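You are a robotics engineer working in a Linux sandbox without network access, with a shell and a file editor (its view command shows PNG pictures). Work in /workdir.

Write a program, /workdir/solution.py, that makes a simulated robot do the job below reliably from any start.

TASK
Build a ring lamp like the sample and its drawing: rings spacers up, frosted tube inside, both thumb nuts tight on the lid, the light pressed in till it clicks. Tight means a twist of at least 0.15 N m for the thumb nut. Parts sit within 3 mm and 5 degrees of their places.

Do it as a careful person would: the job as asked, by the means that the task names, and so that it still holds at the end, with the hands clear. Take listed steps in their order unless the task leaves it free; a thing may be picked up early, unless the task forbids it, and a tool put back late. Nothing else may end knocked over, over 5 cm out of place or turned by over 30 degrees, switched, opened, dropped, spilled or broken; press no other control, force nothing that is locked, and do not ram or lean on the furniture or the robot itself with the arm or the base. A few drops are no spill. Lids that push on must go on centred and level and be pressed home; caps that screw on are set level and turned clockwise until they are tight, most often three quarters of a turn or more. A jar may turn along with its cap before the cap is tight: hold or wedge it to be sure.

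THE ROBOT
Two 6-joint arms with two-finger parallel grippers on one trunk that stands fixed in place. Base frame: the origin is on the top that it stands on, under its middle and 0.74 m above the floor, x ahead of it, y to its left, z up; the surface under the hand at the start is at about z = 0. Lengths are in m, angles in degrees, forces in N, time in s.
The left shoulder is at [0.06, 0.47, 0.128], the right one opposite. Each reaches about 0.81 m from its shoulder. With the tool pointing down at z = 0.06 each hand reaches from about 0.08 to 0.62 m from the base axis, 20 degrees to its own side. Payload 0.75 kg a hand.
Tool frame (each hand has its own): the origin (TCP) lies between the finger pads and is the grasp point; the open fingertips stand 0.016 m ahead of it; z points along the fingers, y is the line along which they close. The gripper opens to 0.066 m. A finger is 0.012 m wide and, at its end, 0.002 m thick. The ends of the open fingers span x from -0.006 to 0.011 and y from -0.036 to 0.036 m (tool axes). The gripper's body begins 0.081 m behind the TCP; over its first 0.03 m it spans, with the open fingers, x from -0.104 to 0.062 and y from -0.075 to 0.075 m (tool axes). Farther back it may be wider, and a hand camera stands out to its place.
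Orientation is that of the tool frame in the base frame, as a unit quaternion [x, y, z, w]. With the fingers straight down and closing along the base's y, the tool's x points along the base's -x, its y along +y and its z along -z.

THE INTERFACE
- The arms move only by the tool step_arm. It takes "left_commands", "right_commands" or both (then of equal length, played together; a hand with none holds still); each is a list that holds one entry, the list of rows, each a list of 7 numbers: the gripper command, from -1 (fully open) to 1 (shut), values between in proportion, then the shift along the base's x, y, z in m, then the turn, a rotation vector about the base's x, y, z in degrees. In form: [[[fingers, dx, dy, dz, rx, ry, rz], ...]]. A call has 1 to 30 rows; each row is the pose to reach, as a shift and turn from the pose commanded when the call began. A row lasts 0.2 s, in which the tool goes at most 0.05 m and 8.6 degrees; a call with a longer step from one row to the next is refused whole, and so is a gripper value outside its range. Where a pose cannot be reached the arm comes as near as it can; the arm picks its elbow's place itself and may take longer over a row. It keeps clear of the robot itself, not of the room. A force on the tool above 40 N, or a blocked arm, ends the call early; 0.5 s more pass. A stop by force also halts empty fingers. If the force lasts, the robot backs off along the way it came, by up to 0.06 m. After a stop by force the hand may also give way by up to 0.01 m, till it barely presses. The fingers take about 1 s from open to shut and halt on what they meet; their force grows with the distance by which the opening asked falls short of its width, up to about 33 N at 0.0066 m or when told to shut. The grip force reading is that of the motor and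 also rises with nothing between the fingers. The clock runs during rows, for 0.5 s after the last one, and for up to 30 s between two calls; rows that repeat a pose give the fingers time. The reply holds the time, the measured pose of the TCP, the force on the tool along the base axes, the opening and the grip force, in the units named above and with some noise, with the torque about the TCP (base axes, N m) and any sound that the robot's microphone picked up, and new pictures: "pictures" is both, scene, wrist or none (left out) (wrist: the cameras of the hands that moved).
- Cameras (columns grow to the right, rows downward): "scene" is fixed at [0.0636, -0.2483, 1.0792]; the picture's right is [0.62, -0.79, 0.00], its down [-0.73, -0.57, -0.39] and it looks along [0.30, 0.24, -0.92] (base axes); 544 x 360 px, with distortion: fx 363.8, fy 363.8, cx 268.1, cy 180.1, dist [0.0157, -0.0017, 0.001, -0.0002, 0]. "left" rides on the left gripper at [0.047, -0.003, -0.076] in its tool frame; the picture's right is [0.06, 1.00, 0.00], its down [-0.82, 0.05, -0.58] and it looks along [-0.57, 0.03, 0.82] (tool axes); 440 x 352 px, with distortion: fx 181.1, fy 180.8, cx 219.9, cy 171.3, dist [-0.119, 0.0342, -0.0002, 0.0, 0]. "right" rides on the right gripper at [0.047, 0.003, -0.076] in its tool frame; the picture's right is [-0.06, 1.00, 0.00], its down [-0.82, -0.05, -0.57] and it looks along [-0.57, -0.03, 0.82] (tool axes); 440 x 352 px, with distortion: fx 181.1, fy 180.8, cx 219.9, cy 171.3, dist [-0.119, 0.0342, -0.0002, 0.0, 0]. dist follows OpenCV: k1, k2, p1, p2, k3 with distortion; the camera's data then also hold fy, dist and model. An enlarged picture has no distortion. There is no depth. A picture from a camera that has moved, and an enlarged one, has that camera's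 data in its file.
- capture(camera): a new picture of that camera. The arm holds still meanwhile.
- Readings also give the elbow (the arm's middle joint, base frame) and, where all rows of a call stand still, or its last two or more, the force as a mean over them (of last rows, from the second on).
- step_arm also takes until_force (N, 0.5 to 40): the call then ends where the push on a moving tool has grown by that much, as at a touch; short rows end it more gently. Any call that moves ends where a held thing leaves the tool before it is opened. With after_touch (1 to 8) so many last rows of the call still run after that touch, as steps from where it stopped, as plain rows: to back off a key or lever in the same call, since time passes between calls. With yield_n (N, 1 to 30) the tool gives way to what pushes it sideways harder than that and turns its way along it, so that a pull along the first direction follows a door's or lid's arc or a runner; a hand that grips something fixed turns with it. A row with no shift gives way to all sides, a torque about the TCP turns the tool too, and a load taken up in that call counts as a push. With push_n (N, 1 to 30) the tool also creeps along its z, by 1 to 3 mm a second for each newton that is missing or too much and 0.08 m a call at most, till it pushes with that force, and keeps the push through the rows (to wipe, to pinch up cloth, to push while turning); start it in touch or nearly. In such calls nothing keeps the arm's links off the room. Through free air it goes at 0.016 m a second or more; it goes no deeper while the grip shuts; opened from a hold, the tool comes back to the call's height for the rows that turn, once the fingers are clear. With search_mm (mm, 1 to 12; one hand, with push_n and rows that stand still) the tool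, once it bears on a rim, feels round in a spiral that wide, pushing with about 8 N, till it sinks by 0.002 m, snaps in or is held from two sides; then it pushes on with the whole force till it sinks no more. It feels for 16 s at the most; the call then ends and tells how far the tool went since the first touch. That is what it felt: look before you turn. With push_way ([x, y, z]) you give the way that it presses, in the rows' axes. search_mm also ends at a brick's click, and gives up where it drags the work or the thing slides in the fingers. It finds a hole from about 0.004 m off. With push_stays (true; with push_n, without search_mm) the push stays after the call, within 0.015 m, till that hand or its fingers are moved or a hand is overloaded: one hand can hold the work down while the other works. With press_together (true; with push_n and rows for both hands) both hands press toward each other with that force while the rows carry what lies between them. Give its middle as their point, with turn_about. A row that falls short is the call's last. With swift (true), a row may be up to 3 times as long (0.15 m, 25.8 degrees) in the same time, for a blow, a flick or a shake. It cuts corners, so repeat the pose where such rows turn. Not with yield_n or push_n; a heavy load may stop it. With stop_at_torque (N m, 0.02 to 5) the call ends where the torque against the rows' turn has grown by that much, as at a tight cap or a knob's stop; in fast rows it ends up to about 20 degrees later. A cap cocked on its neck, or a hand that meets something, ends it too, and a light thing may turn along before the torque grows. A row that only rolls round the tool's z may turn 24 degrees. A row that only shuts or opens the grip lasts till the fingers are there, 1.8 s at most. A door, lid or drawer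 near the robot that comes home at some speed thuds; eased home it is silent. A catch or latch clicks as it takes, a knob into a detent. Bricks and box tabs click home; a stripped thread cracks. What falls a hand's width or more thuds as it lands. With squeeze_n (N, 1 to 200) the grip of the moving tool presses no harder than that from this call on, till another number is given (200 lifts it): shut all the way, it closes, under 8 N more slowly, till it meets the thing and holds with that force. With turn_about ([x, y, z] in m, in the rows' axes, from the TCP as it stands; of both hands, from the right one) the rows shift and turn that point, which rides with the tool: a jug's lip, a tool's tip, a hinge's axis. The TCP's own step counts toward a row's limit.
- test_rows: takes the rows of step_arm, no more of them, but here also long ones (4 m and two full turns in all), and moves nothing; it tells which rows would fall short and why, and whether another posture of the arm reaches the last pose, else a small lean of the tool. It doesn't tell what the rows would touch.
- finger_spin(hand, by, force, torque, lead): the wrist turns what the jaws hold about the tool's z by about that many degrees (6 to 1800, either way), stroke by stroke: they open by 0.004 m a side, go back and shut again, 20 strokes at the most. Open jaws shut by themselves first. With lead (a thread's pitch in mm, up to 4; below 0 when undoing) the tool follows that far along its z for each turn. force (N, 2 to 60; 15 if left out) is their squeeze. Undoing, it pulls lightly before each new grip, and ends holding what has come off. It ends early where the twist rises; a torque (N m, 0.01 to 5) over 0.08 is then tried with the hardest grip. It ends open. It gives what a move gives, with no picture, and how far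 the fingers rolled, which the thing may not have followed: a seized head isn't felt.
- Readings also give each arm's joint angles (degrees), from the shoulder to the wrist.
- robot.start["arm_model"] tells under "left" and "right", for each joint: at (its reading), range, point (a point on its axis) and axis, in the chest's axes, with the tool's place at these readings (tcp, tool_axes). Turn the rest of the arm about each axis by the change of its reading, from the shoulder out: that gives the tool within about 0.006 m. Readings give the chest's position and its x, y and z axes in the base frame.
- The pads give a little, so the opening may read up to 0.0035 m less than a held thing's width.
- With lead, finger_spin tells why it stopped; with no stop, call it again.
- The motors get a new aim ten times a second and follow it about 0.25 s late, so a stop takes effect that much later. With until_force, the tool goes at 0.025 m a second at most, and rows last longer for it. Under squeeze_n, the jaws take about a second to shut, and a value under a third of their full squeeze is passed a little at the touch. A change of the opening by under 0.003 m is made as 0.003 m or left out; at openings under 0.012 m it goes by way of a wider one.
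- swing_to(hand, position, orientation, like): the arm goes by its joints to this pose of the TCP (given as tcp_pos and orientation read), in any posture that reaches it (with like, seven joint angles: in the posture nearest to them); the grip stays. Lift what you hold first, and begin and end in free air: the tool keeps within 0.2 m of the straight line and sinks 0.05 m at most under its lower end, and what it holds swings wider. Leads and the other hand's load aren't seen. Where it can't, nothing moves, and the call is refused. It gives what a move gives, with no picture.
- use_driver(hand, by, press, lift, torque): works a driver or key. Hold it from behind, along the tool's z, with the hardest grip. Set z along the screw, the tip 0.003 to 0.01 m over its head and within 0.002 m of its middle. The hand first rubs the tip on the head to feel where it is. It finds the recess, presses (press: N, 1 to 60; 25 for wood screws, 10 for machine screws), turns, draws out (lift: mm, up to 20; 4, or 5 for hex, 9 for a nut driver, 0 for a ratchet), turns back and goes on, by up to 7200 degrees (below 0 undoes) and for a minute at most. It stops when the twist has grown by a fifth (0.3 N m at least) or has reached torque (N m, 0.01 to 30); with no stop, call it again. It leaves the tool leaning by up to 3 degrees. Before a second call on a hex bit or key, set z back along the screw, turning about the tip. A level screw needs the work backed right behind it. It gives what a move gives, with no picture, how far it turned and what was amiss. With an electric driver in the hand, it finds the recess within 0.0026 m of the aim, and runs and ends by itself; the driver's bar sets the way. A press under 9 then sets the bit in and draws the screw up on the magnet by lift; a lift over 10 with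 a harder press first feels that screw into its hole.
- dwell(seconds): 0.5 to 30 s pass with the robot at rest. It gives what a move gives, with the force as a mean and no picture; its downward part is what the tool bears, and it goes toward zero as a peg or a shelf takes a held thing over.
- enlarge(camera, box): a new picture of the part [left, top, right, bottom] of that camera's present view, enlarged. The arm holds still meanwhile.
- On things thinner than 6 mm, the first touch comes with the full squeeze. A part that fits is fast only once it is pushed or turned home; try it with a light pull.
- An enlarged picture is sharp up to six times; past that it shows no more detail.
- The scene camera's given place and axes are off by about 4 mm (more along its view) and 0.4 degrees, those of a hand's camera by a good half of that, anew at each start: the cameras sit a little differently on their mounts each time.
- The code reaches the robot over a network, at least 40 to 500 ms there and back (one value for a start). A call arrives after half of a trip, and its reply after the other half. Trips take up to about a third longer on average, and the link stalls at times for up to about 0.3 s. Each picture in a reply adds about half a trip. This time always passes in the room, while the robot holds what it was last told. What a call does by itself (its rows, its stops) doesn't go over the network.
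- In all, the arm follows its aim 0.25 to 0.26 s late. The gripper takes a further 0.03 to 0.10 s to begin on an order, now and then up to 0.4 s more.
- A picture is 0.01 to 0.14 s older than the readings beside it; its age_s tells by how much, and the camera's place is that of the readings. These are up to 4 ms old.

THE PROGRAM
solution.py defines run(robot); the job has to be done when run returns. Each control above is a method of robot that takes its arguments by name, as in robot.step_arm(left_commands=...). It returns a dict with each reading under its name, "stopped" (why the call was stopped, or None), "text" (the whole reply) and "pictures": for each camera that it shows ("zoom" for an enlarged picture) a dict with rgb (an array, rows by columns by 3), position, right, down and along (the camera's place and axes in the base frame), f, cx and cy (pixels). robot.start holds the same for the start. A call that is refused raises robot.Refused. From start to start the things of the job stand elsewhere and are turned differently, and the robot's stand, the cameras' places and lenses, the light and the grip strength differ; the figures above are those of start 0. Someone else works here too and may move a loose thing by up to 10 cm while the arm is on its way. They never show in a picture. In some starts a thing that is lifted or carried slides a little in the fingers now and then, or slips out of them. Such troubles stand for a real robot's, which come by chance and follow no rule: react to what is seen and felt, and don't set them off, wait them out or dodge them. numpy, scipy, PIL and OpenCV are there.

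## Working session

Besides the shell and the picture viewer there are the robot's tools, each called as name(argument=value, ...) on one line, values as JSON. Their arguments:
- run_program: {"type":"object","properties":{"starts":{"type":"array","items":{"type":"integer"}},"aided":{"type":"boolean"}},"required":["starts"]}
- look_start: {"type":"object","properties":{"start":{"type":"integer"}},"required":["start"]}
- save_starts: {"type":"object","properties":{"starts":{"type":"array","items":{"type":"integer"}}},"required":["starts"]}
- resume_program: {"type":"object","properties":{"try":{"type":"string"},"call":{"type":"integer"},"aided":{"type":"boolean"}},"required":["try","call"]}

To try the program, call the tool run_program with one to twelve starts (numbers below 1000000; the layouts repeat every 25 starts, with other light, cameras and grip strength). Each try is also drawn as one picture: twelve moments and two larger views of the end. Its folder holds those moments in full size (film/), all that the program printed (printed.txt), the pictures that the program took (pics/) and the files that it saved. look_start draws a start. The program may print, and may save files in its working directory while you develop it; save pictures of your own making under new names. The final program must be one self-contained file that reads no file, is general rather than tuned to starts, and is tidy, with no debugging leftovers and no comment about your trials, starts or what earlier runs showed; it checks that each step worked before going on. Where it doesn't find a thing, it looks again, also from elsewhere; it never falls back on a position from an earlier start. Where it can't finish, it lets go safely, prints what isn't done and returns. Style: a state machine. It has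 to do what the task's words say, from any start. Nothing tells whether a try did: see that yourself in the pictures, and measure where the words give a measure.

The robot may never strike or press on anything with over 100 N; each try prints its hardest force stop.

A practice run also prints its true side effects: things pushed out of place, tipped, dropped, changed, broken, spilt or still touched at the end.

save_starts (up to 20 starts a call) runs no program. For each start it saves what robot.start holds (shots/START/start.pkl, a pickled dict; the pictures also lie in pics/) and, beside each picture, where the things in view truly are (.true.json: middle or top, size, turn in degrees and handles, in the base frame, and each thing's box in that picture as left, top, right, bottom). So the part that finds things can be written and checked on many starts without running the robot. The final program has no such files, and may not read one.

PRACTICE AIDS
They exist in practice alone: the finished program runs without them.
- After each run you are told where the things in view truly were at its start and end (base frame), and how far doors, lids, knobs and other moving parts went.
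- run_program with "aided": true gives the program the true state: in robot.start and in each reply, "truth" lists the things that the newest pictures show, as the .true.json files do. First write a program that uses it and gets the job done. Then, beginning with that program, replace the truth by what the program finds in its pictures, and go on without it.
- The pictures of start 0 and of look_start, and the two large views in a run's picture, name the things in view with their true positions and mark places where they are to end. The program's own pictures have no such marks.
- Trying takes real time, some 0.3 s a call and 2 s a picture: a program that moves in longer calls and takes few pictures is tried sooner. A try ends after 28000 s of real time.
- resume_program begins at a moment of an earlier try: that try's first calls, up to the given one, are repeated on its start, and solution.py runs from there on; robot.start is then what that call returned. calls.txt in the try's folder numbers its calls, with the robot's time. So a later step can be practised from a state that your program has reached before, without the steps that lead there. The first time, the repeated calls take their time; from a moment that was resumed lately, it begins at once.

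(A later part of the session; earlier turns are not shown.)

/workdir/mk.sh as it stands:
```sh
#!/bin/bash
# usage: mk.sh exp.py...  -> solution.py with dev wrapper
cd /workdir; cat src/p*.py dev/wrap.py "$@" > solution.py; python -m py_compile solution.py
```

```bash
cd /workdir && cat src/p3_arm.py src/p4_plan.py
```

```text
# -------------------------------------------------------------------- motion

SAFE_HEIGHT, TURNING_X = 0.2, 0.41


class Setback(Exception):
    """A step did not go as it should."""


def eased(count):
    """Shares of a way, from rest to rest."""
    return (1 - np.cos(np.pi * np.arange(1, count + 1) / count)) / 2


class Arm:
    """Moves one arm to real poses, allowing for its errors and its sag."""

    SAG = np.array([0, 0.17, 0.17, 0.2, 0.2, 0]) * DEG

    def __init__(self, robot, hand):
        self.robot, self.hand = robot, hand
        self.side = 1 if hand == "left" else -1
        self.chain = Chain(robot.start, hand)
        self.gains = white_balance(robot.start["pictures"][hand]["rgb"])
        self.grip = -1.0
        self.read(robot.start)
        self.goal = self.q
        self.aim = self.aim_for(self.q)

    def read(self, reply):
        rough = np.array(reply[f"{self.hand}_joint angles"])[JOINTS] * DEG
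        self.q = self.chain.solve(read_pose(reply, self.hand), rough, self.chain.nominal, False)[0]
        self.opening = reply[f"{self.hand}_gripper_width"]
        self.force = np.array(reply[f"{self.hand}_wrist_force"])
        self.reply = reply

    @property
    def tool(self):
        return self.chain.actual(self.q)

    def station(self, x, y, z, yaw=0, roll=0, pitch=0):
        """A pose of the tool on this arm's own side, with its angles in degrees."""
        turns = turn((0, pitch * DEG, 0)) @ turn((roll * self.side * DEG, 0, 0)) @ turn(yaw * self.side * DEG * UP)
        return Pose((x, y * self.side, z), turns @ DOWN)

    def joints(self, target):
        q = self.chain.joints_for(target)
        if q is None:
            raise Setback(f"a place is out of the {self.hand} arm's reach")
        return q

    def aim_for(self, q):
        """The pose to command so that the arm sags to these joint angles."""
        return self.chain.nominal(q - self.SAG * self.chain.load(q))

    def play(self, aims, **options):
        """Command these poses one after another."""
        aims = list(aims)
        while aims:
            rows, origin = [], self.aim
            while aims and len(rows) < 30 and np.linalg.norm(origin.twist_to(self.aim)[3:]) < 150 * DEG:
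                step = self.aim.twist_to(aims[0])
                excess = max(np.linalg.norm(step[:3]) / 0.048, np.linalg.norm(step[3:]) / (8.4 * DEG))
                self.aim = aims.pop(0) if excess <= 1 else self.aim.nudged(step / np.ceil(excess))
                twist = origin.twist_to(self.aim)
                rows.append([float(v) for v in (self.grip, *twist[:3], *twist[3:] / DEG)])
            chosen = {name: value for name, value in options.items() if name != "pictures" or not aims}
            self.read(self.robot.step_arm(**{f"{self.hand}_commands": [rows]}, **chosen))
            if self.reply["stopped"]:
                self.goal, self.aim = self.q, self.aim_for(self.q)
                raise Setback(f"the {self.hand} arm stopped: {self.reply['stopped']}")

    def way_to(self, target, speed, start):
        """Joint angles, one set for each row, that take the tool straight to a target."""
        first, end = self.chain.actual(start), self.joints(target)
        rows = max(np.linalg.norm(target.p - first.p) / (0.2 * speed), np.abs(end - start).max() / (5 * DEG))
        way = []
        for share in eased(int(rows) + 2) if rows > 0.02 else [1]:
            q = start + share * (end - start)
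            pose = Pose(first.p + share * (target.p - first.p), self.chain.actual(q).R)
            way.append(self.chain.solve(pose, q)[0])
        return way

    def move(self, *targets, speed=0.15, rest=1, **options):
        way = [self.goal]
        for target in targets:
            way += self.way_to(target, speed, way[-1])
        self.goal = way[-1]
        self.play([self.aim_for(q) for q in way[1:] + rest * way[-1:]], **options)

    def travel(self, *targets, **options):
        """Move high over the bench, and turn only well in front of the drawing and the sample."""
        ends = (self.chain.actual(self.goal), targets[0])
        self.move(*[Pose((TURNING_X, *end.p[1:]), end.R) for end in ends if end.p[0] > TURNING_X], *targets, **options)

    def settle(self, target, tolerance, tries=5):
        """Correct the aim until the tool stands at the target."""
        for _ in range(tries):
            miss = self.tool.twist_to(target)
            if np.hypot(*miss[:2]) < tolerance and abs(miss[2]) < tolerance:
                break
            self.play([self.aim.nudged(0.8 * miss)] * 2)

    def slide(self, shift, step=0.004, rest=1, **options):
        """Shift the present aim along a straight line."""
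        count = int(np.linalg.norm(shift) / step) + 1
        start, first, aims = self.goal, self.chain.actual(self.goal), []
        for share in np.arange(1, count + 1) / count:
            self.goal = self.chain.solve(first.shifted(share * np.array(shift)), self.goal, bounded=False)[0]
            aims.append(self.aim.nudged(self.aim_for(start).twist_to(self.aim_for(self.goal))))
        self.play(aims + rest * aims[-1:], **options)

    def swing(self, goal):
        """Go to joint angles by an absolute command, which also tells what the arm's present aim is."""
        aim = self.aim_for(goal)
        self.read(self.robot.swing_to(
            hand=self.hand, position=aim.p.tolist(), orientation=Rotation.from_matrix(aim.R).as_quat().tolist(),
            like=np.insert(goal / DEG, 2, 0).tolist()))
        self.goal, self.aim = goal, aim

    def ask_opening(self, opening):
        """Set the opening that the fingers take with the next move."""
        self.grip = float(np.clip(1 - 2 * opening / FULL_OPENING, -1, 1))

    def set_fingers(self, opening, rows=6, **options):
        self.ask_opening(opening)
        self.play([self.aim] * rows, **options)

    def view(self):
        """The picture that came with the last reply."""
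        view = View(self.reply["pictures"][self.hand], self.tool @ self.chain.lens(), self.gains)
        view.bloom, view.tool, view.q = self.chain.errors[Chain.BLOOM], self.tool, self.q
        view.hide_fingers(view.tool, self.opening)
        return view

    def look(self):
        self.play([self.aim], pictures="wrist")
        if self.hand not in self.reply["pictures"]:  # dev
            note("no picture at rest"); self.reply["pictures"] = self.robot.capture(camera=self.hand)["pictures"]  # dev
        return self.view()

    def look_from(self, *poses):
        self.travel(*poses, rest=3, pictures="wrist")
        return self.view()


# ------------------------------------------------------------ parts and places

@dataclass(eq=False)
class Part:
    """A thing of some kind, and the pose of its top."""
    kind: str
    pose: Pose


def outline_of(kind):
    """A kind's outline, and the layer of the picture in which it shows."""
    if kind in PLATE_RADIUS:
        return plate_outline(kind, holes=True), "glow"
    return {"base": (base_outline, "glow"), "tube": (tube_outline, "blue"),
            "nut": (nut_outline, "glow"), "light": (light_outline, "dark")}[kind]


def fit_part(views, kind, pose, spread, reach=0.004):
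    outline, layer = outline_of(kind)
    return fit_pose(views, outline, pose, spread, layer, reach)


def fit_held(view, kind, pose, reach=0.004):
    """The pose of a part in the fingers. The tube's lean is told by its far end, seen through it."""
    if kind != "tube":
        turning = 0.1 if kind in PLATE_RADIUS else 1e-6
        return fit_part([view], kind, pose, [0.01, 0.01, 0.005, 0.1, 0.1, turning], reach)
    top = fit_part([view], kind, pose, [0.01, 0.01, 0.005, 1e-6, 1e-6, 1e-6], reach)
    foot = fit_pose([view], circle(TUBE_BORE, 48, hole=True), top.pose @ level(0, 0, -TUBE_LENGTH), FLAT, "dark", 3 * reach)
    axes = turn(cross(top.pose.R[:, 2], unit(top.pose.p - foot.pose.p))) @ top.pose.R
    note("foot", round(foot.share, 2))  # dev
    return Fit(Pose(top.pose.p, axes), top.share, top.count) if foot.share > 0.55 else top


# The lamp's parts in their order, in the axes of the base's top. The rods lie on its x axis.
ROD_LENGTH = ROD_TOP - BASE_TOP
LID_TOP = len(RING_ORDER) * RING_PITCH + PLATE_THICKNESS
STEPS = [*(Part(kind, level(0, 0, i * RING_PITCH + PLATE_THICKNESS)) for i, kind in enumerate(RING_ORDER)),
         Part("tube", level(0, 0, TUBE_LENGTH)),
         Part("lid", level(0, 0, LID_TOP)),
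         *(Part("nut", level(side * ROD_OFFSET, 0, LID_TOP + NUT_HEIGHT)) for side in (1, -1)),
         Part("light", level(0, 0, LID_TOP + LIGHT_HEAD))]


def mouth_of(step):
    """The pose in which a part just touches what it goes onto or into."""
    floor = {"tube": LID_TOP - RING_PITCH, "light": LID_TOP}.get(step.kind, ROD_LENGTH)
    return level(*step.pose.p[:2], floor + HEIGHT[step.kind])


def drum_points(radius, height, step=0.004):
    """Points on the top and the side of a cylinder whose top lies at the origin."""
    rings = [(r, 0) for r in np.arange(step / 2, radius, step)] + [(radius, z) for z in np.arange(0, height, step)]
    return np.concatenate([circle(r, int(2 * np.pi * r / step) + 3, -z * UP)[0] for r, z in rings])


def points_of(part):
    points = drum_points(RADIUS[part.kind], HEIGHT[part.kind])
    if part.kind == "base":
        rod = drum_points(ROD_RADIUS, ROD_LENGTH)
        points = np.concatenate([points] + [rod + (side * ROD_OFFSET, 0, ROD_LENGTH) for side in (-1, 1)])
    return part.pose.place(points)


def fixture_points():
    """The front of the drawing, its stand and the sample, and the robot's own posts."""
    y, z = np.mgrid[-0.25:0.42:0.008, 0:0.4:0.008].reshape(2, -1)
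    card = y > -0.03
    front = np.c_[np.where(card, 0.543 + 0.45 * np.maximum(z - 0.09, 0), 0.555), y, z]
    feet = (np.abs(y - 0.04) < 0.02) | (np.abs(y - 0.35) < 0.02)
    posts = [drum_points(radius, height, 0.008) + (x, y, height) for x, y, radius, height in (
        (0, 0, 0.06, 0.4), (0.06, 0.47, 0.06, 0.17), (0.06, -0.47, 0.06, 0.17),
        (0.06, 0.47, 0.1, 0.02), (0.06, -0.47, 0.1, 0.02))]
    return np.concatenate([front[np.where(card, feet | (z > 0.075), z < 0.24)], *posts])


FIXTURES = fixture_points()


# ------------------------------------------------------------------- planning

HOVER = 0.04


def block(x, y, z):
    return loft((z[0], x, y), (z[1], x, y))


HAND_BODY = [block((-0.023, 0.023), (-0.078, 0.078), (-0.073, -0.1)),
             block((0.02, 0.065), (-0.012, 0.012), (-0.072, -0.095)),
             block((-0.116, 0), (-0.028, 0.028), (-0.096, -0.142)),
             block((-0.042, 0.042), (-0.042, 0.042), (-0.1, -0.23))]


class Shape:
    """Convex bodies that move with the tool."""

    def __init__(self, bodies):
        self.faces = [np.unique(ConvexHull(body).equations.round(6), axis=0) for body in bodies]
        corners = np.concatenate(bodies)
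        self.low, self.high = corners.min(0) - 0.02, corners.max(0) + 0.02

    @classmethod
    def of_hand(cls, opening):
        return cls(HAND_BODY + [(part + (0, opening / 2, 0)) * (1, side, 1)
                                for part in FINGER_PARTS for side in (-1, 1)])

    @classmethod
    def of_part(cls, kind, held):
        rim = circle(RADIUS[kind], 16)[0]
        return cls([held.place(np.concatenate([rim, rim - HEIGHT[kind] * UP]))])

    def clearance(self, way, points):
        """How near the bodies come to the points on a way of straight lines (0.02 m at most)."""
        least = 0.02
        for start, end in zip(way, way[1:] or way):
            for place in np.linspace(start.p, end.p, int(np.linalg.norm(end.p - start.p) / 0.015) + 2):
                local = (points - place) @ start.R
                local = local[((local > self.low) & (local < self.high)).all(1)]
                for faces in self.faces if len(local) else []:
                    least = min(least, (local @ faces[:, :3].T + faces[:, 3]).max(1).min())
                if least < 0:
                    return least
        return least


@dataclass
class Grasp:
    """The tool's pose in a part's axes, the width that it grips, and how little it is liked."""
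    tool: Pose
    width: float
    cost: float

    @property
    def opening(self):
        return min(self.width + 0.018, FULL_OPENING)


def leaning(lean):
    """The tool's axes, closing along x and leaning about it, and how far its tips then reach below the TCP."""
    return turn((lean, 0, 0)) @ turn(np.pi / 2 * UP) @ DOWN, FINGERTIP * np.cos(lean) + 0.006 * abs(np.sin(lean))


def grasps_for(kind):
    """Plates are taken by their wall, best astride a rod hole; the other parts from outside."""
    grasps = []
    if kind in PLATE_RADIUS:
        inner, outer = bore_of(kind), PLATE_RADIUS[kind]
        for angle, flip, lean in itertools.product(range(-75, 91, 15), (0, np.pi), range(-40, 41, 10)):
            axes, tips = leaning(lean * DEG)
            tool = Pose((0, -(FINGERTIP - 0.004) * axes[1, 2], tips - PLATE_THICKNESS + 0.001), axes)
            tool = level(0, 0, 0, angle * DEG) @ level((inner + outer) / 2, 0, 0, flip) @ tool
            grasps.append(Grasp(tool, outer - inner, abs(angle) / 60 + (lean / 20) ** 2))
    else:
        depth, liked = {"tube": (0.018, -30), "nut": (0.0135, 0), "light": (0.017, 0)}[kind]
        for lean in range(-45, 46, 5):
            axes, tips = leaning(lean * DEG)
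            tool = Pose((0, -(FINGERTIP - 0.008) * axes[1, 2], tips - depth), axes)
            grasps.append(Grasp(tool, 2 * RADIUS[kind], ((lean - liked) / 15) ** 2))
    return sorted(grasps, key=lambda grasp: grasp.cost)


def turns_of(kind, pose):
    """The poses of a part that look alike."""
    return [pose @ level(0, 0, 0, angle * DEG) for angle in range(0, 360, 180 if kind in PLATE_RADIUS else 15)]


def raised(pose, height):
    return Pose((*pose.p[:2], max(height, pose.p[2])), pose.R)


def strain(arm, poses):
    """How awkward the arm stands in these poses; infinite where it can't."""
    worst = 0.0
    for pose in poses:
        q = arm.chain.joints_for(pose)
        if q is None:
            return np.inf
        worst = max(worst, (max(50 * DEG - q[2], 0) / (25 * DEG)) ** 2 + 0.3 * (q[5] / np.pi) ** 2 + (q[3] / 2) ** 2)
    return worst


def crowding(gap):
    return np.inf if gap < 0.002 else 2 * (max(0.012 - gap, 0) / 0.01) ** 2


@dataclass
class Route:
    """Where a part lies or goes, the tool's way from there up to a safe height, and its cost."""
    pose: Pose
    way: list
    cost: float


def route_from_bench(arm, kind, poses, grasp, obstacles):
    """The best way to take a part off the bench with this grasp, or to set it down there."""
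    hand, load = Shape.of_hand(grasp.opening), Shape.of_part(kind, grasp.tool.inverse())
    obstacles = obstacles[np.linalg.norm(obstacles - poses[0].p, axis=1) < 0.4]
    best = Route(poses[0], [], np.inf)
    for pose in poses:
        tool = pose @ grasp.tool
        above = tool.shifted(HOVER * UP)
        if tool.place(np.concatenate(HAND_BODY))[:, 2].min() < 0.012 or strain(arm, [above]) >= best.cost:
            continue
        near = crowding(hand.clearance([tool, above], obstacles))
        for pull in (0, 0.025, 0.05, 0.1) if near < best.cost else ():
            back = above.shifted(pull * unit((arm.chain.shoulder - tool.p) * (1, 0.5, 0)))
            way = [back, raised(back, SAFE_HEIGHT + max(tool.p[2] - 0.02, 0))]
            cost = near + 4 * pull + strain(arm, [tool, *way])
            if (cost < best.cost and load.clearance(way, obstacles) > 0.006
                    and hand.clearance([above, *way], obstacles) > 0.006):
                best = Route(pose, way, cost)
    return best


def route_to_lamp(arm, step, lamp, grasp, obstacles):
    """The best way to bring a part to its place in the lamp with this grasp."""
    hand, best = Shape.of_hand(grasp.width + 0.012), Route(lamp, [], np.inf)
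    if step.kind == "nut" and grasp.tool.tilt > 12 * DEG:
        return best
    depth = min(mouth_of(step).p[2] - step.pose.p[2] - 0.008, 0.08 if step.kind == "tube" else 0.02)
    for mouth in turns_of(step.kind, lamp @ mouth_of(step)):
        tool = mouth @ grasp.tool
        way = [tool.shifted(0.025 * UP)]
        cost = strain(arm, way)
        if cost < best.cost:
            cost += crowding(hand.clearance([tool.shifted(-depth * UP), tool], obstacles))
        if cost < best.cost:
            best = Route(mouth, way, cost)
    return best


@dataclass
class Plan:
    arm: Arm
    part: Part
    grasp: Grasp
    source: Route
    target: Route

    @property
    def cost(self):
        return self.grasp.cost + self.source.cost + self.target.cost


def viewpoint(arm, point, azimuth, tip, distance):
    """The tool's pose that shows a point clear of the fingers, seen from this bearing and this far off the vertical."""
    axes = turn(azimuth * UP) @ turn((0, tip - 22 * DEG, 0)) @ turn(np.pi * UP) @ DOWN
    camera = point + distance * (np.sin(tip) * heading(azimuth) + np.cos(tip) * UP)
    return Pose(camera - axes @ arm.chain.mount.p, axes)
```

```bash
cd /workdir && cat src/p5_job.py; cat dev/wrap.py dev/x2.py dev/r.py dev/tp.py dev/lib.py
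```

```text
# -------------------------------------------------------------------- the job

# Where the hands look from: x, y to the arm's own side, z, and yaw, roll and pitch in degrees.
STATIONS = [(0.26, 0.33, 0.22, 60, -25, -25), (0.26, 0.15, 0.22, 60, 25, -25), (0.26, 0.02, 0.25, 60, -15, 15),
            (0.32, 0.05, 0.23, 0, 0, 0), (0.20, 0.19, 0.22, 15, -25, 25), (0.28, 0.25, 0.20, -60, 25, -25),
            (0.36, 0.11, 0.25, -120, 25, -25), (0.25, 0.04, 0.25, -150, -25, -25), (0.28, 0.24, 0.20, -165, 25, -25),
            (0.38, 0.33, 0.19, -135, -15, 25), (0.30, 0.45, 0.22, -30, 10, 20), (0.38, 0.42, 0.22, 0, 0, 0)]
PARKING = (0.27, 0.40, 0.25)
SPOTS = [(0.19, 0.0), (0.19, 0.06), (0.19, -0.06), (0.32, 0.22), (0.32, -0.22), (0.2, 0.2), (0.2, -0.2), (0.36, 0.38), (0.36, -0.38)]
LEAST_SHARE = {"nut": 0.45}
MOST_SETBACKS = 3
STOP = 10  # dev


class Job:
    """The state machine. Each state is a method that returns the next one."""

    def __init__(self, robot):
        self.robot = robot
        self.arms = [Arm(robot, hand) for hand in HANDS]
        self.loose = []
        self.lamp = None
        self.done = 0
        self.plan = None
        self.held = None
        self.setbacks = 0

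    def run(self, state=None):
        state = state or self.survey
        while state:
            enter(self, state)  # dev
            try:
                state = state()
            except (Setback, self.robot.Refused) as setback:
                print(f"Setback: {setback}")
                note("SETBACK", setback)  # dev
                self.setbacks += 1
                state = self.recover if self.setbacks <= MOST_SETBACKS else None

    # What is known of the bench.

    @property
    def step(self):
        return STEPS[self.done]

    @property
    def built(self):
        return [Part("base", self.lamp)] + [Part(s.kind, self.lamp @ s.pose) for s in STEPS[:self.done]]

    @property
    def lamp_points(self):
        return np.concatenate([points_of(part) for part in self.built])

    @property
    def top_plate(self):
        """The lamp's uppermost plate, in the lamp's axes."""
        return ([Part("base", Pose())] + [s for s in STEPS[:self.done] if s.kind in PLATE_RADIUS])[-1]

    def obstacles(self, but=None):
        return np.concatenate([FIXTURES] + [points_of(part) for part in self.built + self.loose if part is not but])

    def recognise(self, views, kinds, area=AREA):
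        """The loose things that the pictures show, best first."""
        found = []
        for score, kind, pose in detect(views, kinds, area, 0.68):
            near = [view for view in views if unit(view.pose.p - pose.p)[2] > 0.55]
            if kind == "base":
                pose = fit_pose(near, circle(BASE_RADIUS, 72), pose, FLAT).pose
                pose = pose @ level(0, 0, 0, rod_yaw(near, pose)) if near else pose
            elif kind in PLATE_RADIUS:
                pose = fit_pose(near, plate_outline(kind), pose, FLAT).pose
                pose = pose @ level(0, 0, 0, hole_yaw(near, pose)[0])
            fit = fit_part(near, kind, pose, FLAT_TURNING if kind == "base" or kind in PLATE_RADIUS else FLAT)
            note("seen", kind, round(score, 2), pp(fit.pose), round(fit.share, 2), fit.count)  # dev
            if fit.share > LEAST_SHARE.get(kind, 0.5):
                found.append(Part(kind, fit.pose))
        return found

    def park(self, arm):
        arm.ask_opening(FULL_OPENING)
        if apart(arm.tool.p, arm.station(*PARKING).p) > 0.02:
            arm.travel(arm.station(*PARKING), speed=0.2)
            arm.swing(arm.joints(arm.station(*PARKING)))

    def tour(self):
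        """Look over the bench with one hand after the other."""
        sightings = []
        for arm in self.arms:
            for station in STATIONS:
                view = arm.look_from(arm.station(*station))
                sightings.append(Sighting(arm.chain, view.q, view, {}))
            self.park(arm)
        return sightings

    def fit_lamp(self, views, spread):
        for view, part in itertools.product(views, self.built):
            if part.kind in ("nut", "light"):
                view.hide(points_of(part))
        fit = fit_pose(views, lambda camera: stack_outline(camera, self.top_plate), self.lamp, spread)
        note("lamp", self.lamp.twist_to(fit.pose) * U, round(fit.share, 2), fit.count)  # dev
        for i, v in enumerate(views): overlay(f"lamp{self.done}_{i}", v, [(lambda camera: stack_outline(camera, self.top_plate), fit.pose)])  # dev
        return fit

    # The states.

    def survey(self):
        """Learn the arms' errors and find the parts."""
        for arm in self.arms:
            arm.swing(arm.joints(arm.station(*PARKING)))
        sightings = self.tour()
        share = calibrate([arm.chain for arm in self.arms], sightings)
        note("calibration", share, *[arm.chain.errors[:6] / DEG for arm in self.arms])  # dev
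        found = self.recognise([s.view for s in sightings], PATTERNS)
        self.lamp = next(part.pose for part in found if part.kind == "base")
        if self.lamp.R[1, 0] < 0:
            self.lamp = self.lamp @ level(0, 0, 0, np.pi)
        self.loose = [part for part in found if part.kind != "base"]
        return self.choose

    def recover(self):
        """Draw the hands back, return what they hold to the bench, and find the loose parts anew."""
        for arm in self.arms:
            holding = self.held and arm is self.plan.arm and arm.opening > 0.008
            height = self.plan.target.way[-1].p[2] if holding else SAFE_HEIGHT
            if arm.tool.p[2] < height:
                arm.slide((height + 0.01 - arm.tool.p[2]) * UP, step=0.008)
            arm.swing(arm.goal)
            if holding:
                self.set_down(self.plan.source)
            self.park(arm)
        self.held = None
        views = [s.view for s in self.tour()]
        for view in views:
            view.hide(self.lamp_points)
        self.loose = self.recognise(views, {step.kind for step in STEPS[self.done:]})
        return self.choose

    def set_down(self, route):
        """Stand the held part on the bench and draw the hand away."""
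        arm, target = self.plan.arm, route.pose @ self.held.inverse()
        arm.travel(*route.way[::-1], target.shifted(HOVER * UP), target.shifted(0.015 * UP))
        arm.settle(target.shifted(0.015 * UP), 0.003, 2)
        arm.slide((target.p[2] - 0.002 - arm.tool.p[2]) * UP)
        arm.set_fingers(self.plan.grasp.opening)
        self.held = None
        arm.slide(HOVER * UP)
        arm.move(*route.way)

    def best_plan(self, parts, destination, skip=None):
        """The cheapest way to take one of these parts to where destination(arm, grasp) leads, or None."""
        plans = []
        for part, arm in itertools.product(parts, self.arms):
            obstacles = self.obstacles(but=skip or part)
            for grasp in grasps_for(part.kind):
                if any(plan.cost < grasp.cost for plan in plans):
                    break
                source = route_from_bench(arm, part.kind, turns_of(part.kind, part.pose), grasp, obstacles)
                target = destination(arm, grasp) if source.way else source
                plans += [Plan(arm, part, grasp, source, target)] if target.way else []
        return min(plans, key=lambda plan: plan.cost, default=None)

    def choose(self):
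        """Choose the next part, the arm and the grasp. A part that lies badly is first moved to a better spot."""
        if self.done == len(STEPS):
            return self.finish
        kind, lamp, bench = self.step.kind, self.lamp_points, self.obstacles()
        parts = [part for part in self.loose if part.kind == kind]
        if not parts:
            raise Setback(f"no {kind} is to be seen")

        def to_lamp(arm, grasp):
            return route_to_lamp(arm, self.step, self.lamp, grasp, lamp)

        self.plan = self.best_plan(parts, to_lamp)
        for x, y in SPOTS:
            spot = Part(kind, level(x, y, HEIGHT[kind]))
            free = np.hypot(*(bench - spot.pose.p).T[:2]).min() > RADIUS[kind] + 0.03
            if not self.plan and free and self.best_plan([spot], to_lamp):
                self.plan = self.best_plan(parts, lambda arm, grasp: route_from_bench(
                    arm, kind, turns_of(kind, spot.pose), grasp, bench))
        if not self.plan:
            raise Setback(f"the {kind} lies where no hand can take it")
        note("plan", self.plan.arm.hand, kind, pp(self.plan.grasp.tool), self.plan.target.pose.p, np.array([self.plan.grasp.cost, self.plan.source.cost, self.plan.target.cost]))  # dev
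        for arm in self.arms:
            if arm is not self.plan.arm:
                self.park(arm)
        return self.inspect

    def look_at_lamp(self, arm):
        """Two pictures of the lamp's top from different sides."""
        top = (self.lamp @ self.top_plate.pose).p
        bearing = np.arctan2(*(arm.chain.shoulder - top)[1::-1])
        arm.ask_opening(FULL_OPENING)
        views = []
        for side in (-1, 1):
            poses = [viewpoint(arm, top, bearing + side * arm.side * swing * DEG, tip * DEG, distance)
                     for swing in (40, 25, 10) for tip in (30, 40, 50) for distance in (0.17, 0.2, 0.23, 0.27, 0.3)]
            views.append(arm.look_from(next(
                pose for pose in poses if pose.p[2] > SAFE_HEIGHT + 0.005 and strain(arm, [pose]) < np.inf)))
        return views

    def inspect(self):
        """Measure where the lamp stands now."""
        views = self.look_at_lamp(self.plan.arm)
        last = self.built[-1]
        self.lamp = self.fit_lamp(views, FLAT_TURNING).pose
        last = self.built[-1]
        f = fit_pose(views, *([circle(TUBE_BORE, 48, hole=True), last.pose, FREE, "blue"] if last.kind == "tube" else [plate_outline(last.kind), last.pose, FREE] if last.kind in PLATE_RADIUS else [outline_of(last.kind)[0], last.pose, FREE, outline_of(last.kind)[1]])); note("top", last.kind, last.pose.twist_to(f.pose) * U, round(f.share, 2), f.count)  # dev
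        if last.kind == "tube" and (f.share < 0.4 or abs(f.pose.p[2] - last.pose.p[2]) > 0.002): return None  # dev
        return self.pick

    def pick(self):
        """Look at the part from close by, take it and lift it."""
        arm, part, grasp, source = self.plan.arm, self.plan.part, self.plan.grasp, self.plan.source
        arm.ask_opening(grasp.opening)
        view = arm.look_from(*source.way[::-1], (source.pose @ grasp.tool).shifted(HOVER * UP))
        turning = 0.1 if part.kind in PLATE_RADIUS else 1e-6
        fit = fit_part([view], part.kind, source.pose, [0.02, 0.02, 0.002, 0.01, 0.01, turning])
        note("before", source.pose.twist_to(fit.pose) * U, round(fit.share, 2), fit.count)  # dev
        overlay(f"look{self.done}", view, [(outline_of(part.kind)[0], fit.pose)])  # dev
        if fit.share < LEAST_SHARE.get(part.kind, 0.5):
            arm.move(*source.way)
            raise Setback(f"the {part.kind} is not where it was")
        target = fit.pose @ grasp.tool
        arm.move(target.shifted(0.02 * UP))
        arm.settle(target.shifted(0.02 * UP), 0.002, 3)
        arm.slide((target.p[2] + 0.003 - arm.tool.p[2]) * UP)
        arm.settle(target, 0.0015, 3)
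        note("at grasp", target.twist_to(arm.tool) * U)  # dev
        arm.set_fingers(0, squeeze_n=25 if part.kind == "tube" else 200)
        note("opening", arm.opening, grasp.width, target.twist_to(arm.tool) * U)  # dev
        if abs(arm.opening - grasp.width) > 0.005:
            arm.set_fingers(grasp.opening)
            arm.move(target.shifted(HOVER * UP), *source.way)
            raise Setback(f"the fingers did not close on the {part.kind}")
        self.held = arm.tool.inverse() @ fit.pose
        self.held.p[1] = grasp.tool.inverse().p[1]
        self.loose.remove(part)
        arm.slide(0.02 * UP)
        arm.move(*source.way)
        return self.bring if self.plan.target.pose.p[2] > ROD_TOP else self.shift

    def measure(self, view):
        """See how the part lies in the fingers, and leave it out of the picture."""
        kind = self.plan.part.kind
        fit = fit_held(view, kind, view.tool @ self.held)
        note("in hand", (view.tool @ self.held).twist_to(fit.pose) * U, round(fit.share, 2), fit.count)  # dev
        overlay(f"held{self.done}", view, [(outline_of(kind)[0], fit.pose)] + [(circle(TUBE_BORE, 24, -TUBE_LENGTH * UP), fit.pose)] * (kind == "tube"))  # dev
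        if fit.share < 0.4:
            raise Setback(f"the {kind} is not seen in the fingers")
        self.held = view.tool.inverse() @ fit.pose
        view.hide(fit.pose.place(drum_points(RADIUS[kind] + 0.002, HEIGHT[kind])))
        return view

    def shift(self):
        """Set the part down on its better spot."""
        arm, route = self.plan.arm, self.plan.target
        self.measure(arm.look_from(route.way[-1]))
        self.set_down(route)
        self.loose.append(Part(self.plan.part.kind, route.pose))
        return self.choose

    def bring(self):
        """Carry the part over its place and measure it in the hand, with the lamp where that shows beside it."""
        arm, kind, over = self.plan.arm, self.step.kind, self.plan.target.way[-1]
        if kind in PLATE_RADIUS:
            self.measure(arm.look_from(over))
            return self.thread
        back = 0.11 if kind == "tube" else 0
        view = self.measure(arm.look_from(over.shifted(back * unit((arm.chain.shoulder - over.p) * (1, 1, 0)))))
        fit = self.fit_lamp([view], FLAT)
        if fit.share > 0.5 and fit.count > 30:
            self.lamp = fit.pose
        arm.move(over)
        return {"tube": self.sink, "nut": self.screw, "light": self.press}[kind]

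    def mouth(self):
        """Where the present part meets the lamp, turned as planned."""
        return min(turns_of(self.step.kind, self.lamp @ mouth_of(self.step)),
                   key=lambda pose: np.linalg.norm(pose.twist_to(self.plan.target.pose)))

    def stroke(self, mouth, end, lift=0.0, **options):
        """Lower the held part to this height over its mouth, after lifting it if asked. Returns how it then lies."""
        arm = self.plan.arm
        target = mouth @ self.held.inverse()
        start = arm.chain.actual(arm.goal).p[2] - target.p[2] + lift
        aims = [arm.aim.shifted(lift * UP)] * 2 if lift else []
        for height in np.linspace(start, end, int(abs(start - end) / 0.003) + 2)[0 if lift else 1:]:
            arm.goal = arm.chain.solve(target.shifted(height * UP), arm.goal, bounded=False)[0]
            aims.append(arm.aim_for(arm.goal).nudged(self.bias))
        arm.play(aims + aims[-1:], **options)
        miss = mouth.twist_to(arm.tool @ self.held)
        note("stroke", round(end * 1e3, 1), round(lift * 1e3), miss * U, self.bias * U, arm.force)  # dev
        return miss

    def take_aim(self, mouth):
        """Learn in free air by how much the arm misses when it comes down."""
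        self.bias = np.zeros(6)
        for gain, lift in ((0.9, 0), (0.6, 0.014)):
            self.bias -= gain * (self.stroke(mouth, 0.009, lift) - (0, 0, 0.009, 0, 0, 0))

    def enter(self, mouth, depth):
        """Feel the held part into its mouth by light strokes, till it sinks by half this depth."""
        arm = self.plan.arm
        self.take_aim(mouth)
        for tried in range(20):
            if tried % 3 == 2:
                arm.slide(0.02 * UP, rest=2, pictures="wrist")
                self.measure(arm.view())
            miss = self.stroke(mouth.nudged(search_offset(tried)), -depth, 0.02 * (tried > 0 and tried % 3 != 2))
            if miss[2] < -depth / 2:
                return miss
            self.bias -= 0.6 * miss * (1, 1, 0, 1, 1, 1)
            self.bias[2] -= max(miss[2] - 0.0005, 0)
        raise Setback(f"the {self.step.kind} does not go in")

    def floor(self, mouth):
        """How far below its mouth the hand can follow the held part."""
        hand, lamp = Shape.of_hand(self.plan.grasp.width + 0.012), self.lamp_points
        floor = self.step.pose.p[2] - mouth_of(self.step).p[2]
        while floor < 0 and hand.clearance([mouth.shifted(floor * UP) @ self.held.inverse()], lamp) < 0.003:
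            floor += 0.001
        return floor

    def let_go(self):
        arm = self.plan.arm
        arm.set_fingers(self.plan.grasp.width + 0.012)
        self.held = None
        arm.slide((SAFE_HEIGHT - arm.tool.p[2]) * UP, step=0.015)

    def thread(self):
        """Thread a ring or the lid onto the rods, and lower it as far as the hand can follow."""
        arm, mouth = self.plan.arm, self.mouth()
        self.enter(mouth, 0.007)
        self.stroke(mouth, self.floor(mouth), pictures="wrist")
        self.measure(arm.view())
        miss = mouth.twist_to(arm.tool @ self.held)
        if np.hypot(*miss[:2]) > 0.004 or np.hypot(*miss[3:5]) > 5 * DEG:
            raise Setback(f"the {self.step.kind} is not on both rods")
        self.let_go()
        self.done += 1
        return self.choose if self.done < STOP else self.finish

    def sink(self):
        """Lower the tube through the rings, keeping it on the lamp's axis."""
        arm, mouth = self.plan.arm, self.mouth()
        floor = self.floor(mouth)
        miss, aim = self.enter(mouth, 0.008), -0.008
        while True:
            self.bias -= 0.6 * miss * (1, 1, 0, 1, 1, 1)
            aim = max(min(aim - 0.01, miss[2] - 0.012), floor - 0.006)
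            miss = self.stroke(mouth, aim)
            if miss[2] < floor + 0.004 or miss[2] > aim + 0.018 or aim < floor - 0.005:
                break
        if miss[2] > -0.06:
            raise Setback("the tube catches on a ring")
        self.let_go()
        self.done += 1
        return self.choose if self.done < STOP else self.finish

    screw = press = None

    def finish(self):
        for arm in self.arms:
            self.park(arm)


def search_offset(count):
    """A small shift and turn, wider the more tries have failed."""
    size = np.clip((count - 2) / 10, 0, 1)
    return size * np.r_[0.0012 * heading(2.4 * count), 0, 0, 1.0 * DEG * np.sin(1.7 * count)]


def stack_outline(camera, plate):
    """The lamp's uppermost plate, and the rods that stand out of it."""
    if plate.kind == "base":
        return base_outline(camera)
    face = plate_outline(plate.kind)
    face[0] += plate.pose.p
    if plate is STEPS[0]:
        face = face[:, ((camera - face[0]) * face[1]).sum(1) > 0.015]
    return joined(face, rod_outline(camera, plate.pose.p[2], bore_of(plate.kind), PLATE_RADIUS[plate.kind]))


# ------------------------------------------------------------------ dev wrapper
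import pickle, os, time as _time
np.set_printoptions(linewidth=200, suppress=True, precision=2)
class Logged:
    def __init__(s, robot, start=None):
        s._r=robot; s.start=start or robot.start; s.Refused=robot.Refused; s.log=[('start',{},s.start)]; s.n=0; s.last=robot.start
    def __getattr__(s,name):
        if name.startswith('_'): raise AttributeError(name)
        f=getattr(s._r,name)
        def g(**kw):
            s.n+=1; r=f(**kw); s.log.append((name,kw,r))
            if 'time' in r: s.last=r
            if r.get('stopped'): print(f'  [{s.n}] STOPPED',name,r['stopped'])
            return r
        return g
    def save(s): pickle.dump(s.log,open('log.pkl','wb'))
def Rx(d): return turn([d*DEG,0,0])
def Ry(d): return turn([0,d*DEG,0])
def Rz(d): return turn([0,0,d*DEG])
def _mod():
    import sys,types; m=types.ModuleType('<run_path>'); m.__dict__.update(globals()); sys.modules['<run_path>']=m
U=np.repeat([1e3,1/DEG],3)
def note(*a): print('   ',*a,file=open('notes.txt','a'))
def pp(p): return f'{p.p*1e3} {turn_vector(p.R)/DEG}'
def overlay(name,view,items,k=2):
    im=cv2.resize(np.clip(view.rgb,0,255).astype(np.uint8)[...,::-1],None,fx=k,fy=k,interpolation=cv2.INTER_CUBIC).copy()
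    im[cv2.resize(view.clear,None,fx=k,fy=k)<0.5,0]=110
    for o,p in items:
        o=o(p.inverse().place(view.pose.p)) if callable(o) else o
        for u in view.project(p.place(o[0])): cv2.circle(im,tuple(np.clip((u+0.5)*k*16-8,-1e6,1e6).astype(int).tolist()),12,(0,0,255),-1,cv2.LINE_AA,4)
    cv2.imwrite(f'o{CUR[0].n:04d}_{name}.jpg',im,[cv2.IMWRITE_JPEG_QUALITY,85])
CUR=[None]
def enter(job,state):
    r=job.robot; print(f'[{r.n}] t={r.last["time"]:.0f} step {job.done} {state.__name__}',file=open('notes.txt','a'))
    if state.__name__ in('choose','bring','finish'):
        _mod(); rep=[a.reply for a in job.arms]
        job.robot=None
        for a in job.arms: a.robot=None; a.reply=None
        pickle.dump((job,state.__name__,r.n),open(f'ck_{r.n:04d}.pkl','wb'))
        job.robot=r
        for a,x in zip(job.arms,rep): a.robot=r; a.reply=x
def VARIANT(job): return job.done//2%2
RESUME=None
def run(robot):
    import traceback
    r=Logged(robot); CUR[0]=r
    try:
        if RESUME:
            _mod(); job,name,r.n=pickle.load(open(f'/workdir/runs/{RESUME[0]}/ck_{RESUME[1]:04d}.pkl','rb')); job.robot=r
            for a in job.arms: a.robot=r; a.read(robot.start)
            job.run(getattr(job,RESUME[2] if len(RESUME)>2 else name))
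        else: Job(r).run()
    except Exception: print(traceback.format_exc()[-1500:])
    finally: r.save(); print('cpu',round(_time.process_time()))
RESUME=('016_start8',208,'choose')
__name__='x'; exec(open('/workdir/dev/lib.py').read())
import json
KIND={'lamp base':'base','frosted tube':'tube','lamp lid':'lid','thumb nut':'nut','lamp light':'light',**{k+' lamp ring':k for k in RING_RADIUS}}
class R: pass
def job_for(s):
    r=R(); r.start=pickle.load(open(f'shots/{s}/start.pkl','rb')); j=Job(r); j.park=lambda a:None
    for t in json.load(open(f'shots/{s}/pics/000_scene.true.json'))['things']:
        if t['name'] not in KIND: continue
        k=KIND[t['name']]; p=level(*t['centre'][:2],HEIGHT[k],t['yaw']*DEG)
        if k=='base': j.lamp=p@level(0,0,0,np.pi)
        else: j.loose.append(Part(k,p))
    return j
def note(*a): pass
if len(sys.argv)>2:
  first=int(sys.argv[1])
  for s in map(int,sys.argv[2:]):
    j=job_for(s); out=[]; t=time.time()
    for i in range(len(STEPS)):
        j.done=i
        if i<first: j.loose.remove([p for p in j.loose if p.kind==STEPS[i].kind][0]); continue
        try:
          while 1:
            j.choose(); P=j.plan; g=P.grasp.tool; aside=P.target.pose.p[2]<0.15
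            out.append(f"{P.arm.hand[0]}{P.part.kind[:3]}{'>' if aside else ''} {np.arctan2(g.p[1],g.p[0])/DEG*(i<10 and i!=8):.0f}/{np.arcsin(g.R[2,0])/DEG:.0f} {P.source.cost:.1f} {P.target.cost:.1f}"); j.loose.remove(P.part)
            if not aside: break
            j.loose.append(Part(P.part.kind,P.target.pose))
        except Setback: p=[p for p in j.loose if p.kind==STEPS[i].kind][0]; out.append('XXX'+STEPS[i].kind+str((p.pose.p[:2]*1e3).round())); j.loose.remove(p)
    print(s,round(time.time()-t),(j.lamp.p[:2]*1e3).round(),' | '.join(out),flush=True)
import glob,sys,pickle,time
exec(''.join(open(f).read() for f in sorted(glob.glob('/workdir/src/p*.py')))+open('/workdir/dev/wrap.py').read()+open('/workdir/dev/x2.py').read())
def load(run): return pickle.load(open(f'/workdir/runs/{run}/log.pkl','rb'))
def reading(r,h): return Pose(r[h+'_tcp_pos'],Rotation.from_quat(r[h+'_orientation']).as_matrix())
def qof(c,r,h): return c.solve(reading(r,h),np.array(r[h+'_joint angles'])[JOINTS]*DEG,c.nominal,False)[0]
def ck(run,n):
    _mod(); return pickle.load(open(f'/workdir/runs/{run}/ck_{n:04d}.pkl','rb'))[0]
def overlay(name,view,items,k=2):
    im=cv2.resize(np.clip(view.rgb,0,255).astype(np.uint8)[...,::-1],None,fx=k,fy=k,interpolation=cv2.INTER_CUBIC).copy()
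    im[cv2.resize(view.clear,None,fx=k,fy=k)<0.5,0]=110
    for o,p in items:
        o=o(p.inverse().place(view.pose.p)) if callable(o) else o
        for u in view.project(p.place(o[0])): cv2.circle(im,tuple(np.clip((u+0.5)*k*16-8,-1e6,1e6).astype(int).tolist()),12,(0,0,255),-1,cv2.LINE_AA,4)
    cv2.imwrite(f'/workdir/out/{name}.png',im)
```

```bash
cd /workdir && cat notes.txt | head -150; ls runs/022_start5 | head -80; tail -40 runs/022_start5/notes.txt
```

```text
    foot 0.88
    foot 0.88
    foot 0.88
calls.txt
ck_0030.pkl
ck_0040.pkl
ck_0049.pkl
ck_0086.pkl
ck_0096.pkl
ck_0105.pkl
ck_0115.pkl
ck_0124.pkl
ck_0136.pkl
ck_0145.pkl
ck_0190.pkl
ck_0200.pkl
ck_0210.pkl
ck_0220.pkl
ck_0229.pkl
ck_0240.pkl
ck_0250.pkl
ck_0263.pkl
ck_0272.pkl
ck_0285.pkl
ck_0335.pkl
ck_0345.pkl
film
film.png
log.pkl
notes.txt
o0032_lamp0_0.jpg
o0032_lamp0_1.jpg
o0033_look0.jpg
o0041_held0.jpg
o0042_held0.jpg
o0042_lamp0_0.jpg
o0047_held0.jpg
o0051_lamp1_0.jpg
o0051_lamp1_1.jpg
o0052_look1.jpg
o0088_lamp1_0.jpg
o0088_lamp1_1.jpg
o0089_look1.jpg
o0097_held1.jpg
o0098_held1.jpg
o0098_lamp1_0.jpg
o0103_held1.jpg
o0107_lamp2_0.jpg
o0107_lamp2_1.jpg
o0108_look2.jpg
o0116_held2.jpg
o0117_held2.jpg
o0117_lamp2_0.jpg
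o0122_held2.jpg
o0126_lamp3_0.jpg
o0126_lamp3_1.jpg
o0127_look3.jpg
o0137_held3.jpg
o0138_held3.jpg
o0138_lamp3_0.jpg
o0143_held3.jpg
o0149_lamp4_0.jpg
o0149_lamp4_1.jpg
o0150_look4.jpg
o0192_lamp4_0.jpg
o0192_lamp4_1.jpg
o0193_look4.jpg
o0201_held4.jpg
o0203_held4.jpg
o0203_lamp4_0.jpg
o0208_held4.jpg
o0212_lamp5_0.jpg
o0212_lamp5_1.jpg
o0213_look5.jpg
o0221_held5.jpg
o0222_held5.jpg
o0222_lamp5_0.jpg
o0227_held5.jpg
o0231_lamp6_0.jpg
o0231_lamp6_1.jpg
o0233_look6.jpg
o0241_held6.jpg
o0242_held6.jpg
    stroke -8.0 20 [ 1.13  0.12 -6.54 -0.34 -0.05  0.13] [ 2.05 -1.04 -2.51 -0.59  0.3   0.13] [3.2 4.  2.6]
    stroke -18.5 0 [  1.43  -0.04 -22.95  -0.82   0.31   0.04] [ 1.37 -1.11 -2.51 -0.38  0.33  0.05] [4.8 8.7 3.3]
    stroke -35.0 0 [  0.59  -0.24 -27.11   0.79  -0.45  -0.14] [ 0.51 -1.09 -2.51  0.11  0.14  0.03] [3.6 6.5 7.5]
    stroke -39.1 0 [  0.64   0.11 -27.22   1.22  -0.56  -0.18] [ 0.15 -0.95 -2.51 -0.37  0.42  0.12] [ 3.9  5.2 10.2]
    SETBACK the tube catches on a ring
[295] t=1056 step 8 recover
    seen nut 1.0 [201.8   57.31  16.  ] [-0. -0. -0.] 0.61 311
    seen lid 0.99 [231.16 497.66   9.  ] [-0.    0.   14.61] 0.82 345
    seen nut 0.98 [247.75  25.65  16.  ] [-0.  0. -0.] 0.73 488
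    seen tube 0.92 [ 330.25 -325.6   110.  ] [-0. -0.  0.] 0.8 1192
    seen light 0.86 [483.31 -41.33  36.  ] [-0.  0. -0.] 0.9 340
    seen tube 0.73 [658.17  92.98 110.  ] [ 0.  0. -0.] 0.17 29
    seen tube 0.71 [658.06 134.03 110.  ] [-0. -0. -0.] 0.24 41
    seen tube 0.68 [637.87 263.64 110.  ] [ 0. -0.  0.] 0.07 9
[335] t=1204 step 8 choose
    plan right tube [ 0.    4.   -1.14] [ 110.4  -110.4    29.58] [0.   0.06 0.53]
[335] t=1204 step 8 inspect
    lamp [-0.25 -0.79  0.   -0.    0.    0.15] 0.78 221
    top small [-0.11 -0.32  0.42 -0.03  0.17 -0.01] 0.8 189
[337] t=1228 step 8 pick
    before [-0.16  0.1   1.8  -0.01  0.02 -0.  ] 0.96 92
    at grasp [ 0.14  0.07  0.07  0.03 -0.12  0.05]
    opening 0.0459 0.0478 [-0.48  0.08 -0.77 -0.02  0.15  0.07]
[345] t=1248 step 8 bring
    foot 0.65
    in hand [ 0.05 -0.04 -0.61 -0.   -0.    0.  ] 0.89 57
    foot 0.94
    in hand [ 0.01 -0.01 -0.01  0.01 -0.02  0.  ] 0.94 60
    lamp [-0.22 -0.31 -0.   -0.   -0.   -0.  ] 0.75 106
[348] t=1259 step 8 sink
    stroke 9.0 0 [-1.35  1.84  7.85 -0.25 -0.2   0.01] [0. 0. 0. 0. 0. 0.] [4.8 9.  4.1]
    stroke 9.0 14 [-0.15  0.5   8.51  0.03  0.22 -0.13] [ 1.22 -1.66  1.04  0.23  0.18 -0.01] [4.2 9.1 4.9]
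    stroke -8.0 0 [ -0.49   0.66 -12.58  -0.39   0.47   0.37] [ 1.31 -1.96  1.33  0.21  0.05  0.07] [ 5.5 11.6  3.8]
    stroke -24.6 0 [  1.5   -0.52 -28.45  -0.16   0.05  -0.44] [ 1.6  -2.35  1.33  0.44 -0.23 -0.15] [5.9 9.8 3.3]
    stroke -40.4 0 [  0.45  -0.85 -44.77  -0.18   0.1   -0.2 ] [ 0.7  -2.04  1.33  0.53 -0.27  0.11] [5.6 9.3 1.6]
    stroke -56.8 0 [  0.38   0.16 -56.27   0.28  -0.06   0.1 ] [ 0.43 -1.53  1.33  0.64 -0.33  0.24] [4.1 7.1 2.2]
    stroke -68.3 0 [  0.18  -0.71 -66.76   0.41  -0.25  -0.02] [ 0.2  -1.63  1.33  0.48 -0.29  0.18] [3.8 6.1 1.3]
    stroke -78.8 0 [  0.34  -0.96 -74.24   0.57  -0.3    0.  ] [ 0.09 -1.2   1.33  0.23 -0.14  0.19] [3.1 4.6 1.9]
    stroke -86.0 0 [ -0.25  -0.95 -75.96   0.48  -0.26   0.17] [-0.11 -0.62  1.33 -0.11  0.04  0.19] [-0.1  0.4  2.3]
    SETBACK the tube catches on a ring
```

View /workdir/start0/pics/000_scene.png

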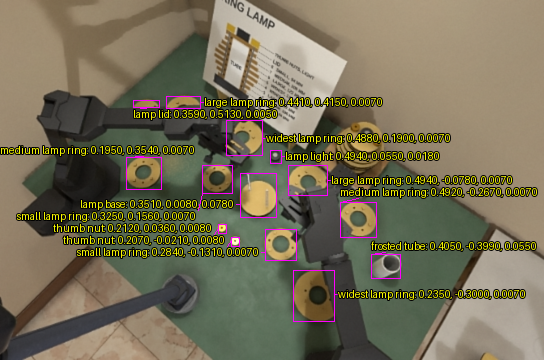

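```bash
cd /workdir && echo "RESUME=('022_start5',335,'choose')" > dev/r.py && ./mk.sh dev/x2.py dev/r.py && rm -f notes.txt
```

```text
(no output)
```

resume_program(try="022_start5", call=335, aided=true)

```text
start 5: the program ran to its end; ended at 1382 s after 60 calls; force stops 0; side effects: none; picture: runs/023_start5/film.png
truly, at the start (base frame, m): lamp base middle [0.345, 0.033, 0.078], turned -87.0 degrees; frosted tube middle [0.323, -0.328, 0.055], turned -110.0 degrees; lamp lid middle [0.229, 0.497, 0.005], turned 14.0 degrees; small lamp ring middle [0.179, -0.105, 0.007], turned -37.0 degrees; medium lamp ring middle [0.25, 0.33, 0.007], turned -127.0 degrees; large lamp ring middle [0.424, -0.157, 0.007], turned -79.0 degrees; widest lamp ring middle [0.43, 0.2, 0.007], turned -20.0 degrees; widest lamp ring middle [0.188, -0.295, 0.007], turned -84.0 degrees; large lamp ring middle [0.458, 0.369, 0.007], turned -43.0 degrees; medium lamp ring middle [0.533, -0.331, 0.007], turned -116.0 degrees; small lamp ring middle [0.276, 0.19, 0.007], turned -173.0 degrees; thumb nut middle [0.197, 0.057, 0.008], turned -117.0 degrees; thumb nut middle [0.242, 0.025, 0.008], turned -87.0 degrees; lamp light middle [0.477, -0.044, 0.018], turned -89.0 degrees
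truly, at the end (base frame, m): lamp base middle [0.345, 0.033, 0.078], turned -87.0 degrees; frosted tube middle [0.344, 0.034, 0.081], turned -176.0 degrees; lamp lid middle [0.345, 0.033, 0.142], turned 92.0 degrees; small lamp ring middle [0.345, 0.034, 0.131], turned -88.0 degrees; medium lamp ring middle [0.345, 0.033, 0.047], turned -87.0 degrees; large lamp ring middle [0.345, 0.032, 0.103], turned -87.0 degrees; widest lamp ring middle [0.345, 0.033, 0.075], turned -88.0 degrees; widest lamp ring middle [0.345, 0.033, 0.089], turned 93.0 degrees; large lamp ring middle [0.345, 0.032, 0.061], turned -87.0 degrees; medium lamp ring middle [0.345, 0.032, 0.117], turned -88.0 degrees; small lamp ring middle [0.345, 0.032, 0.033], turned -87.0 degrees; thumb nut middle [0.197, 0.057, 0.008], turned -117.0 degrees; thumb nut middle [0.242, 0.025, 0.008], turned -87.0 degrees; lamp light middle [0.477, -0.044, 0.018], turned -89.0 degrees; large engraved plate middle [0.195, -0.78, 0.064], turned -90.0 degrees; large drilled plate middle [0.327, -0.78, 0.057], turned -90.0 degrees
cpu 5
```

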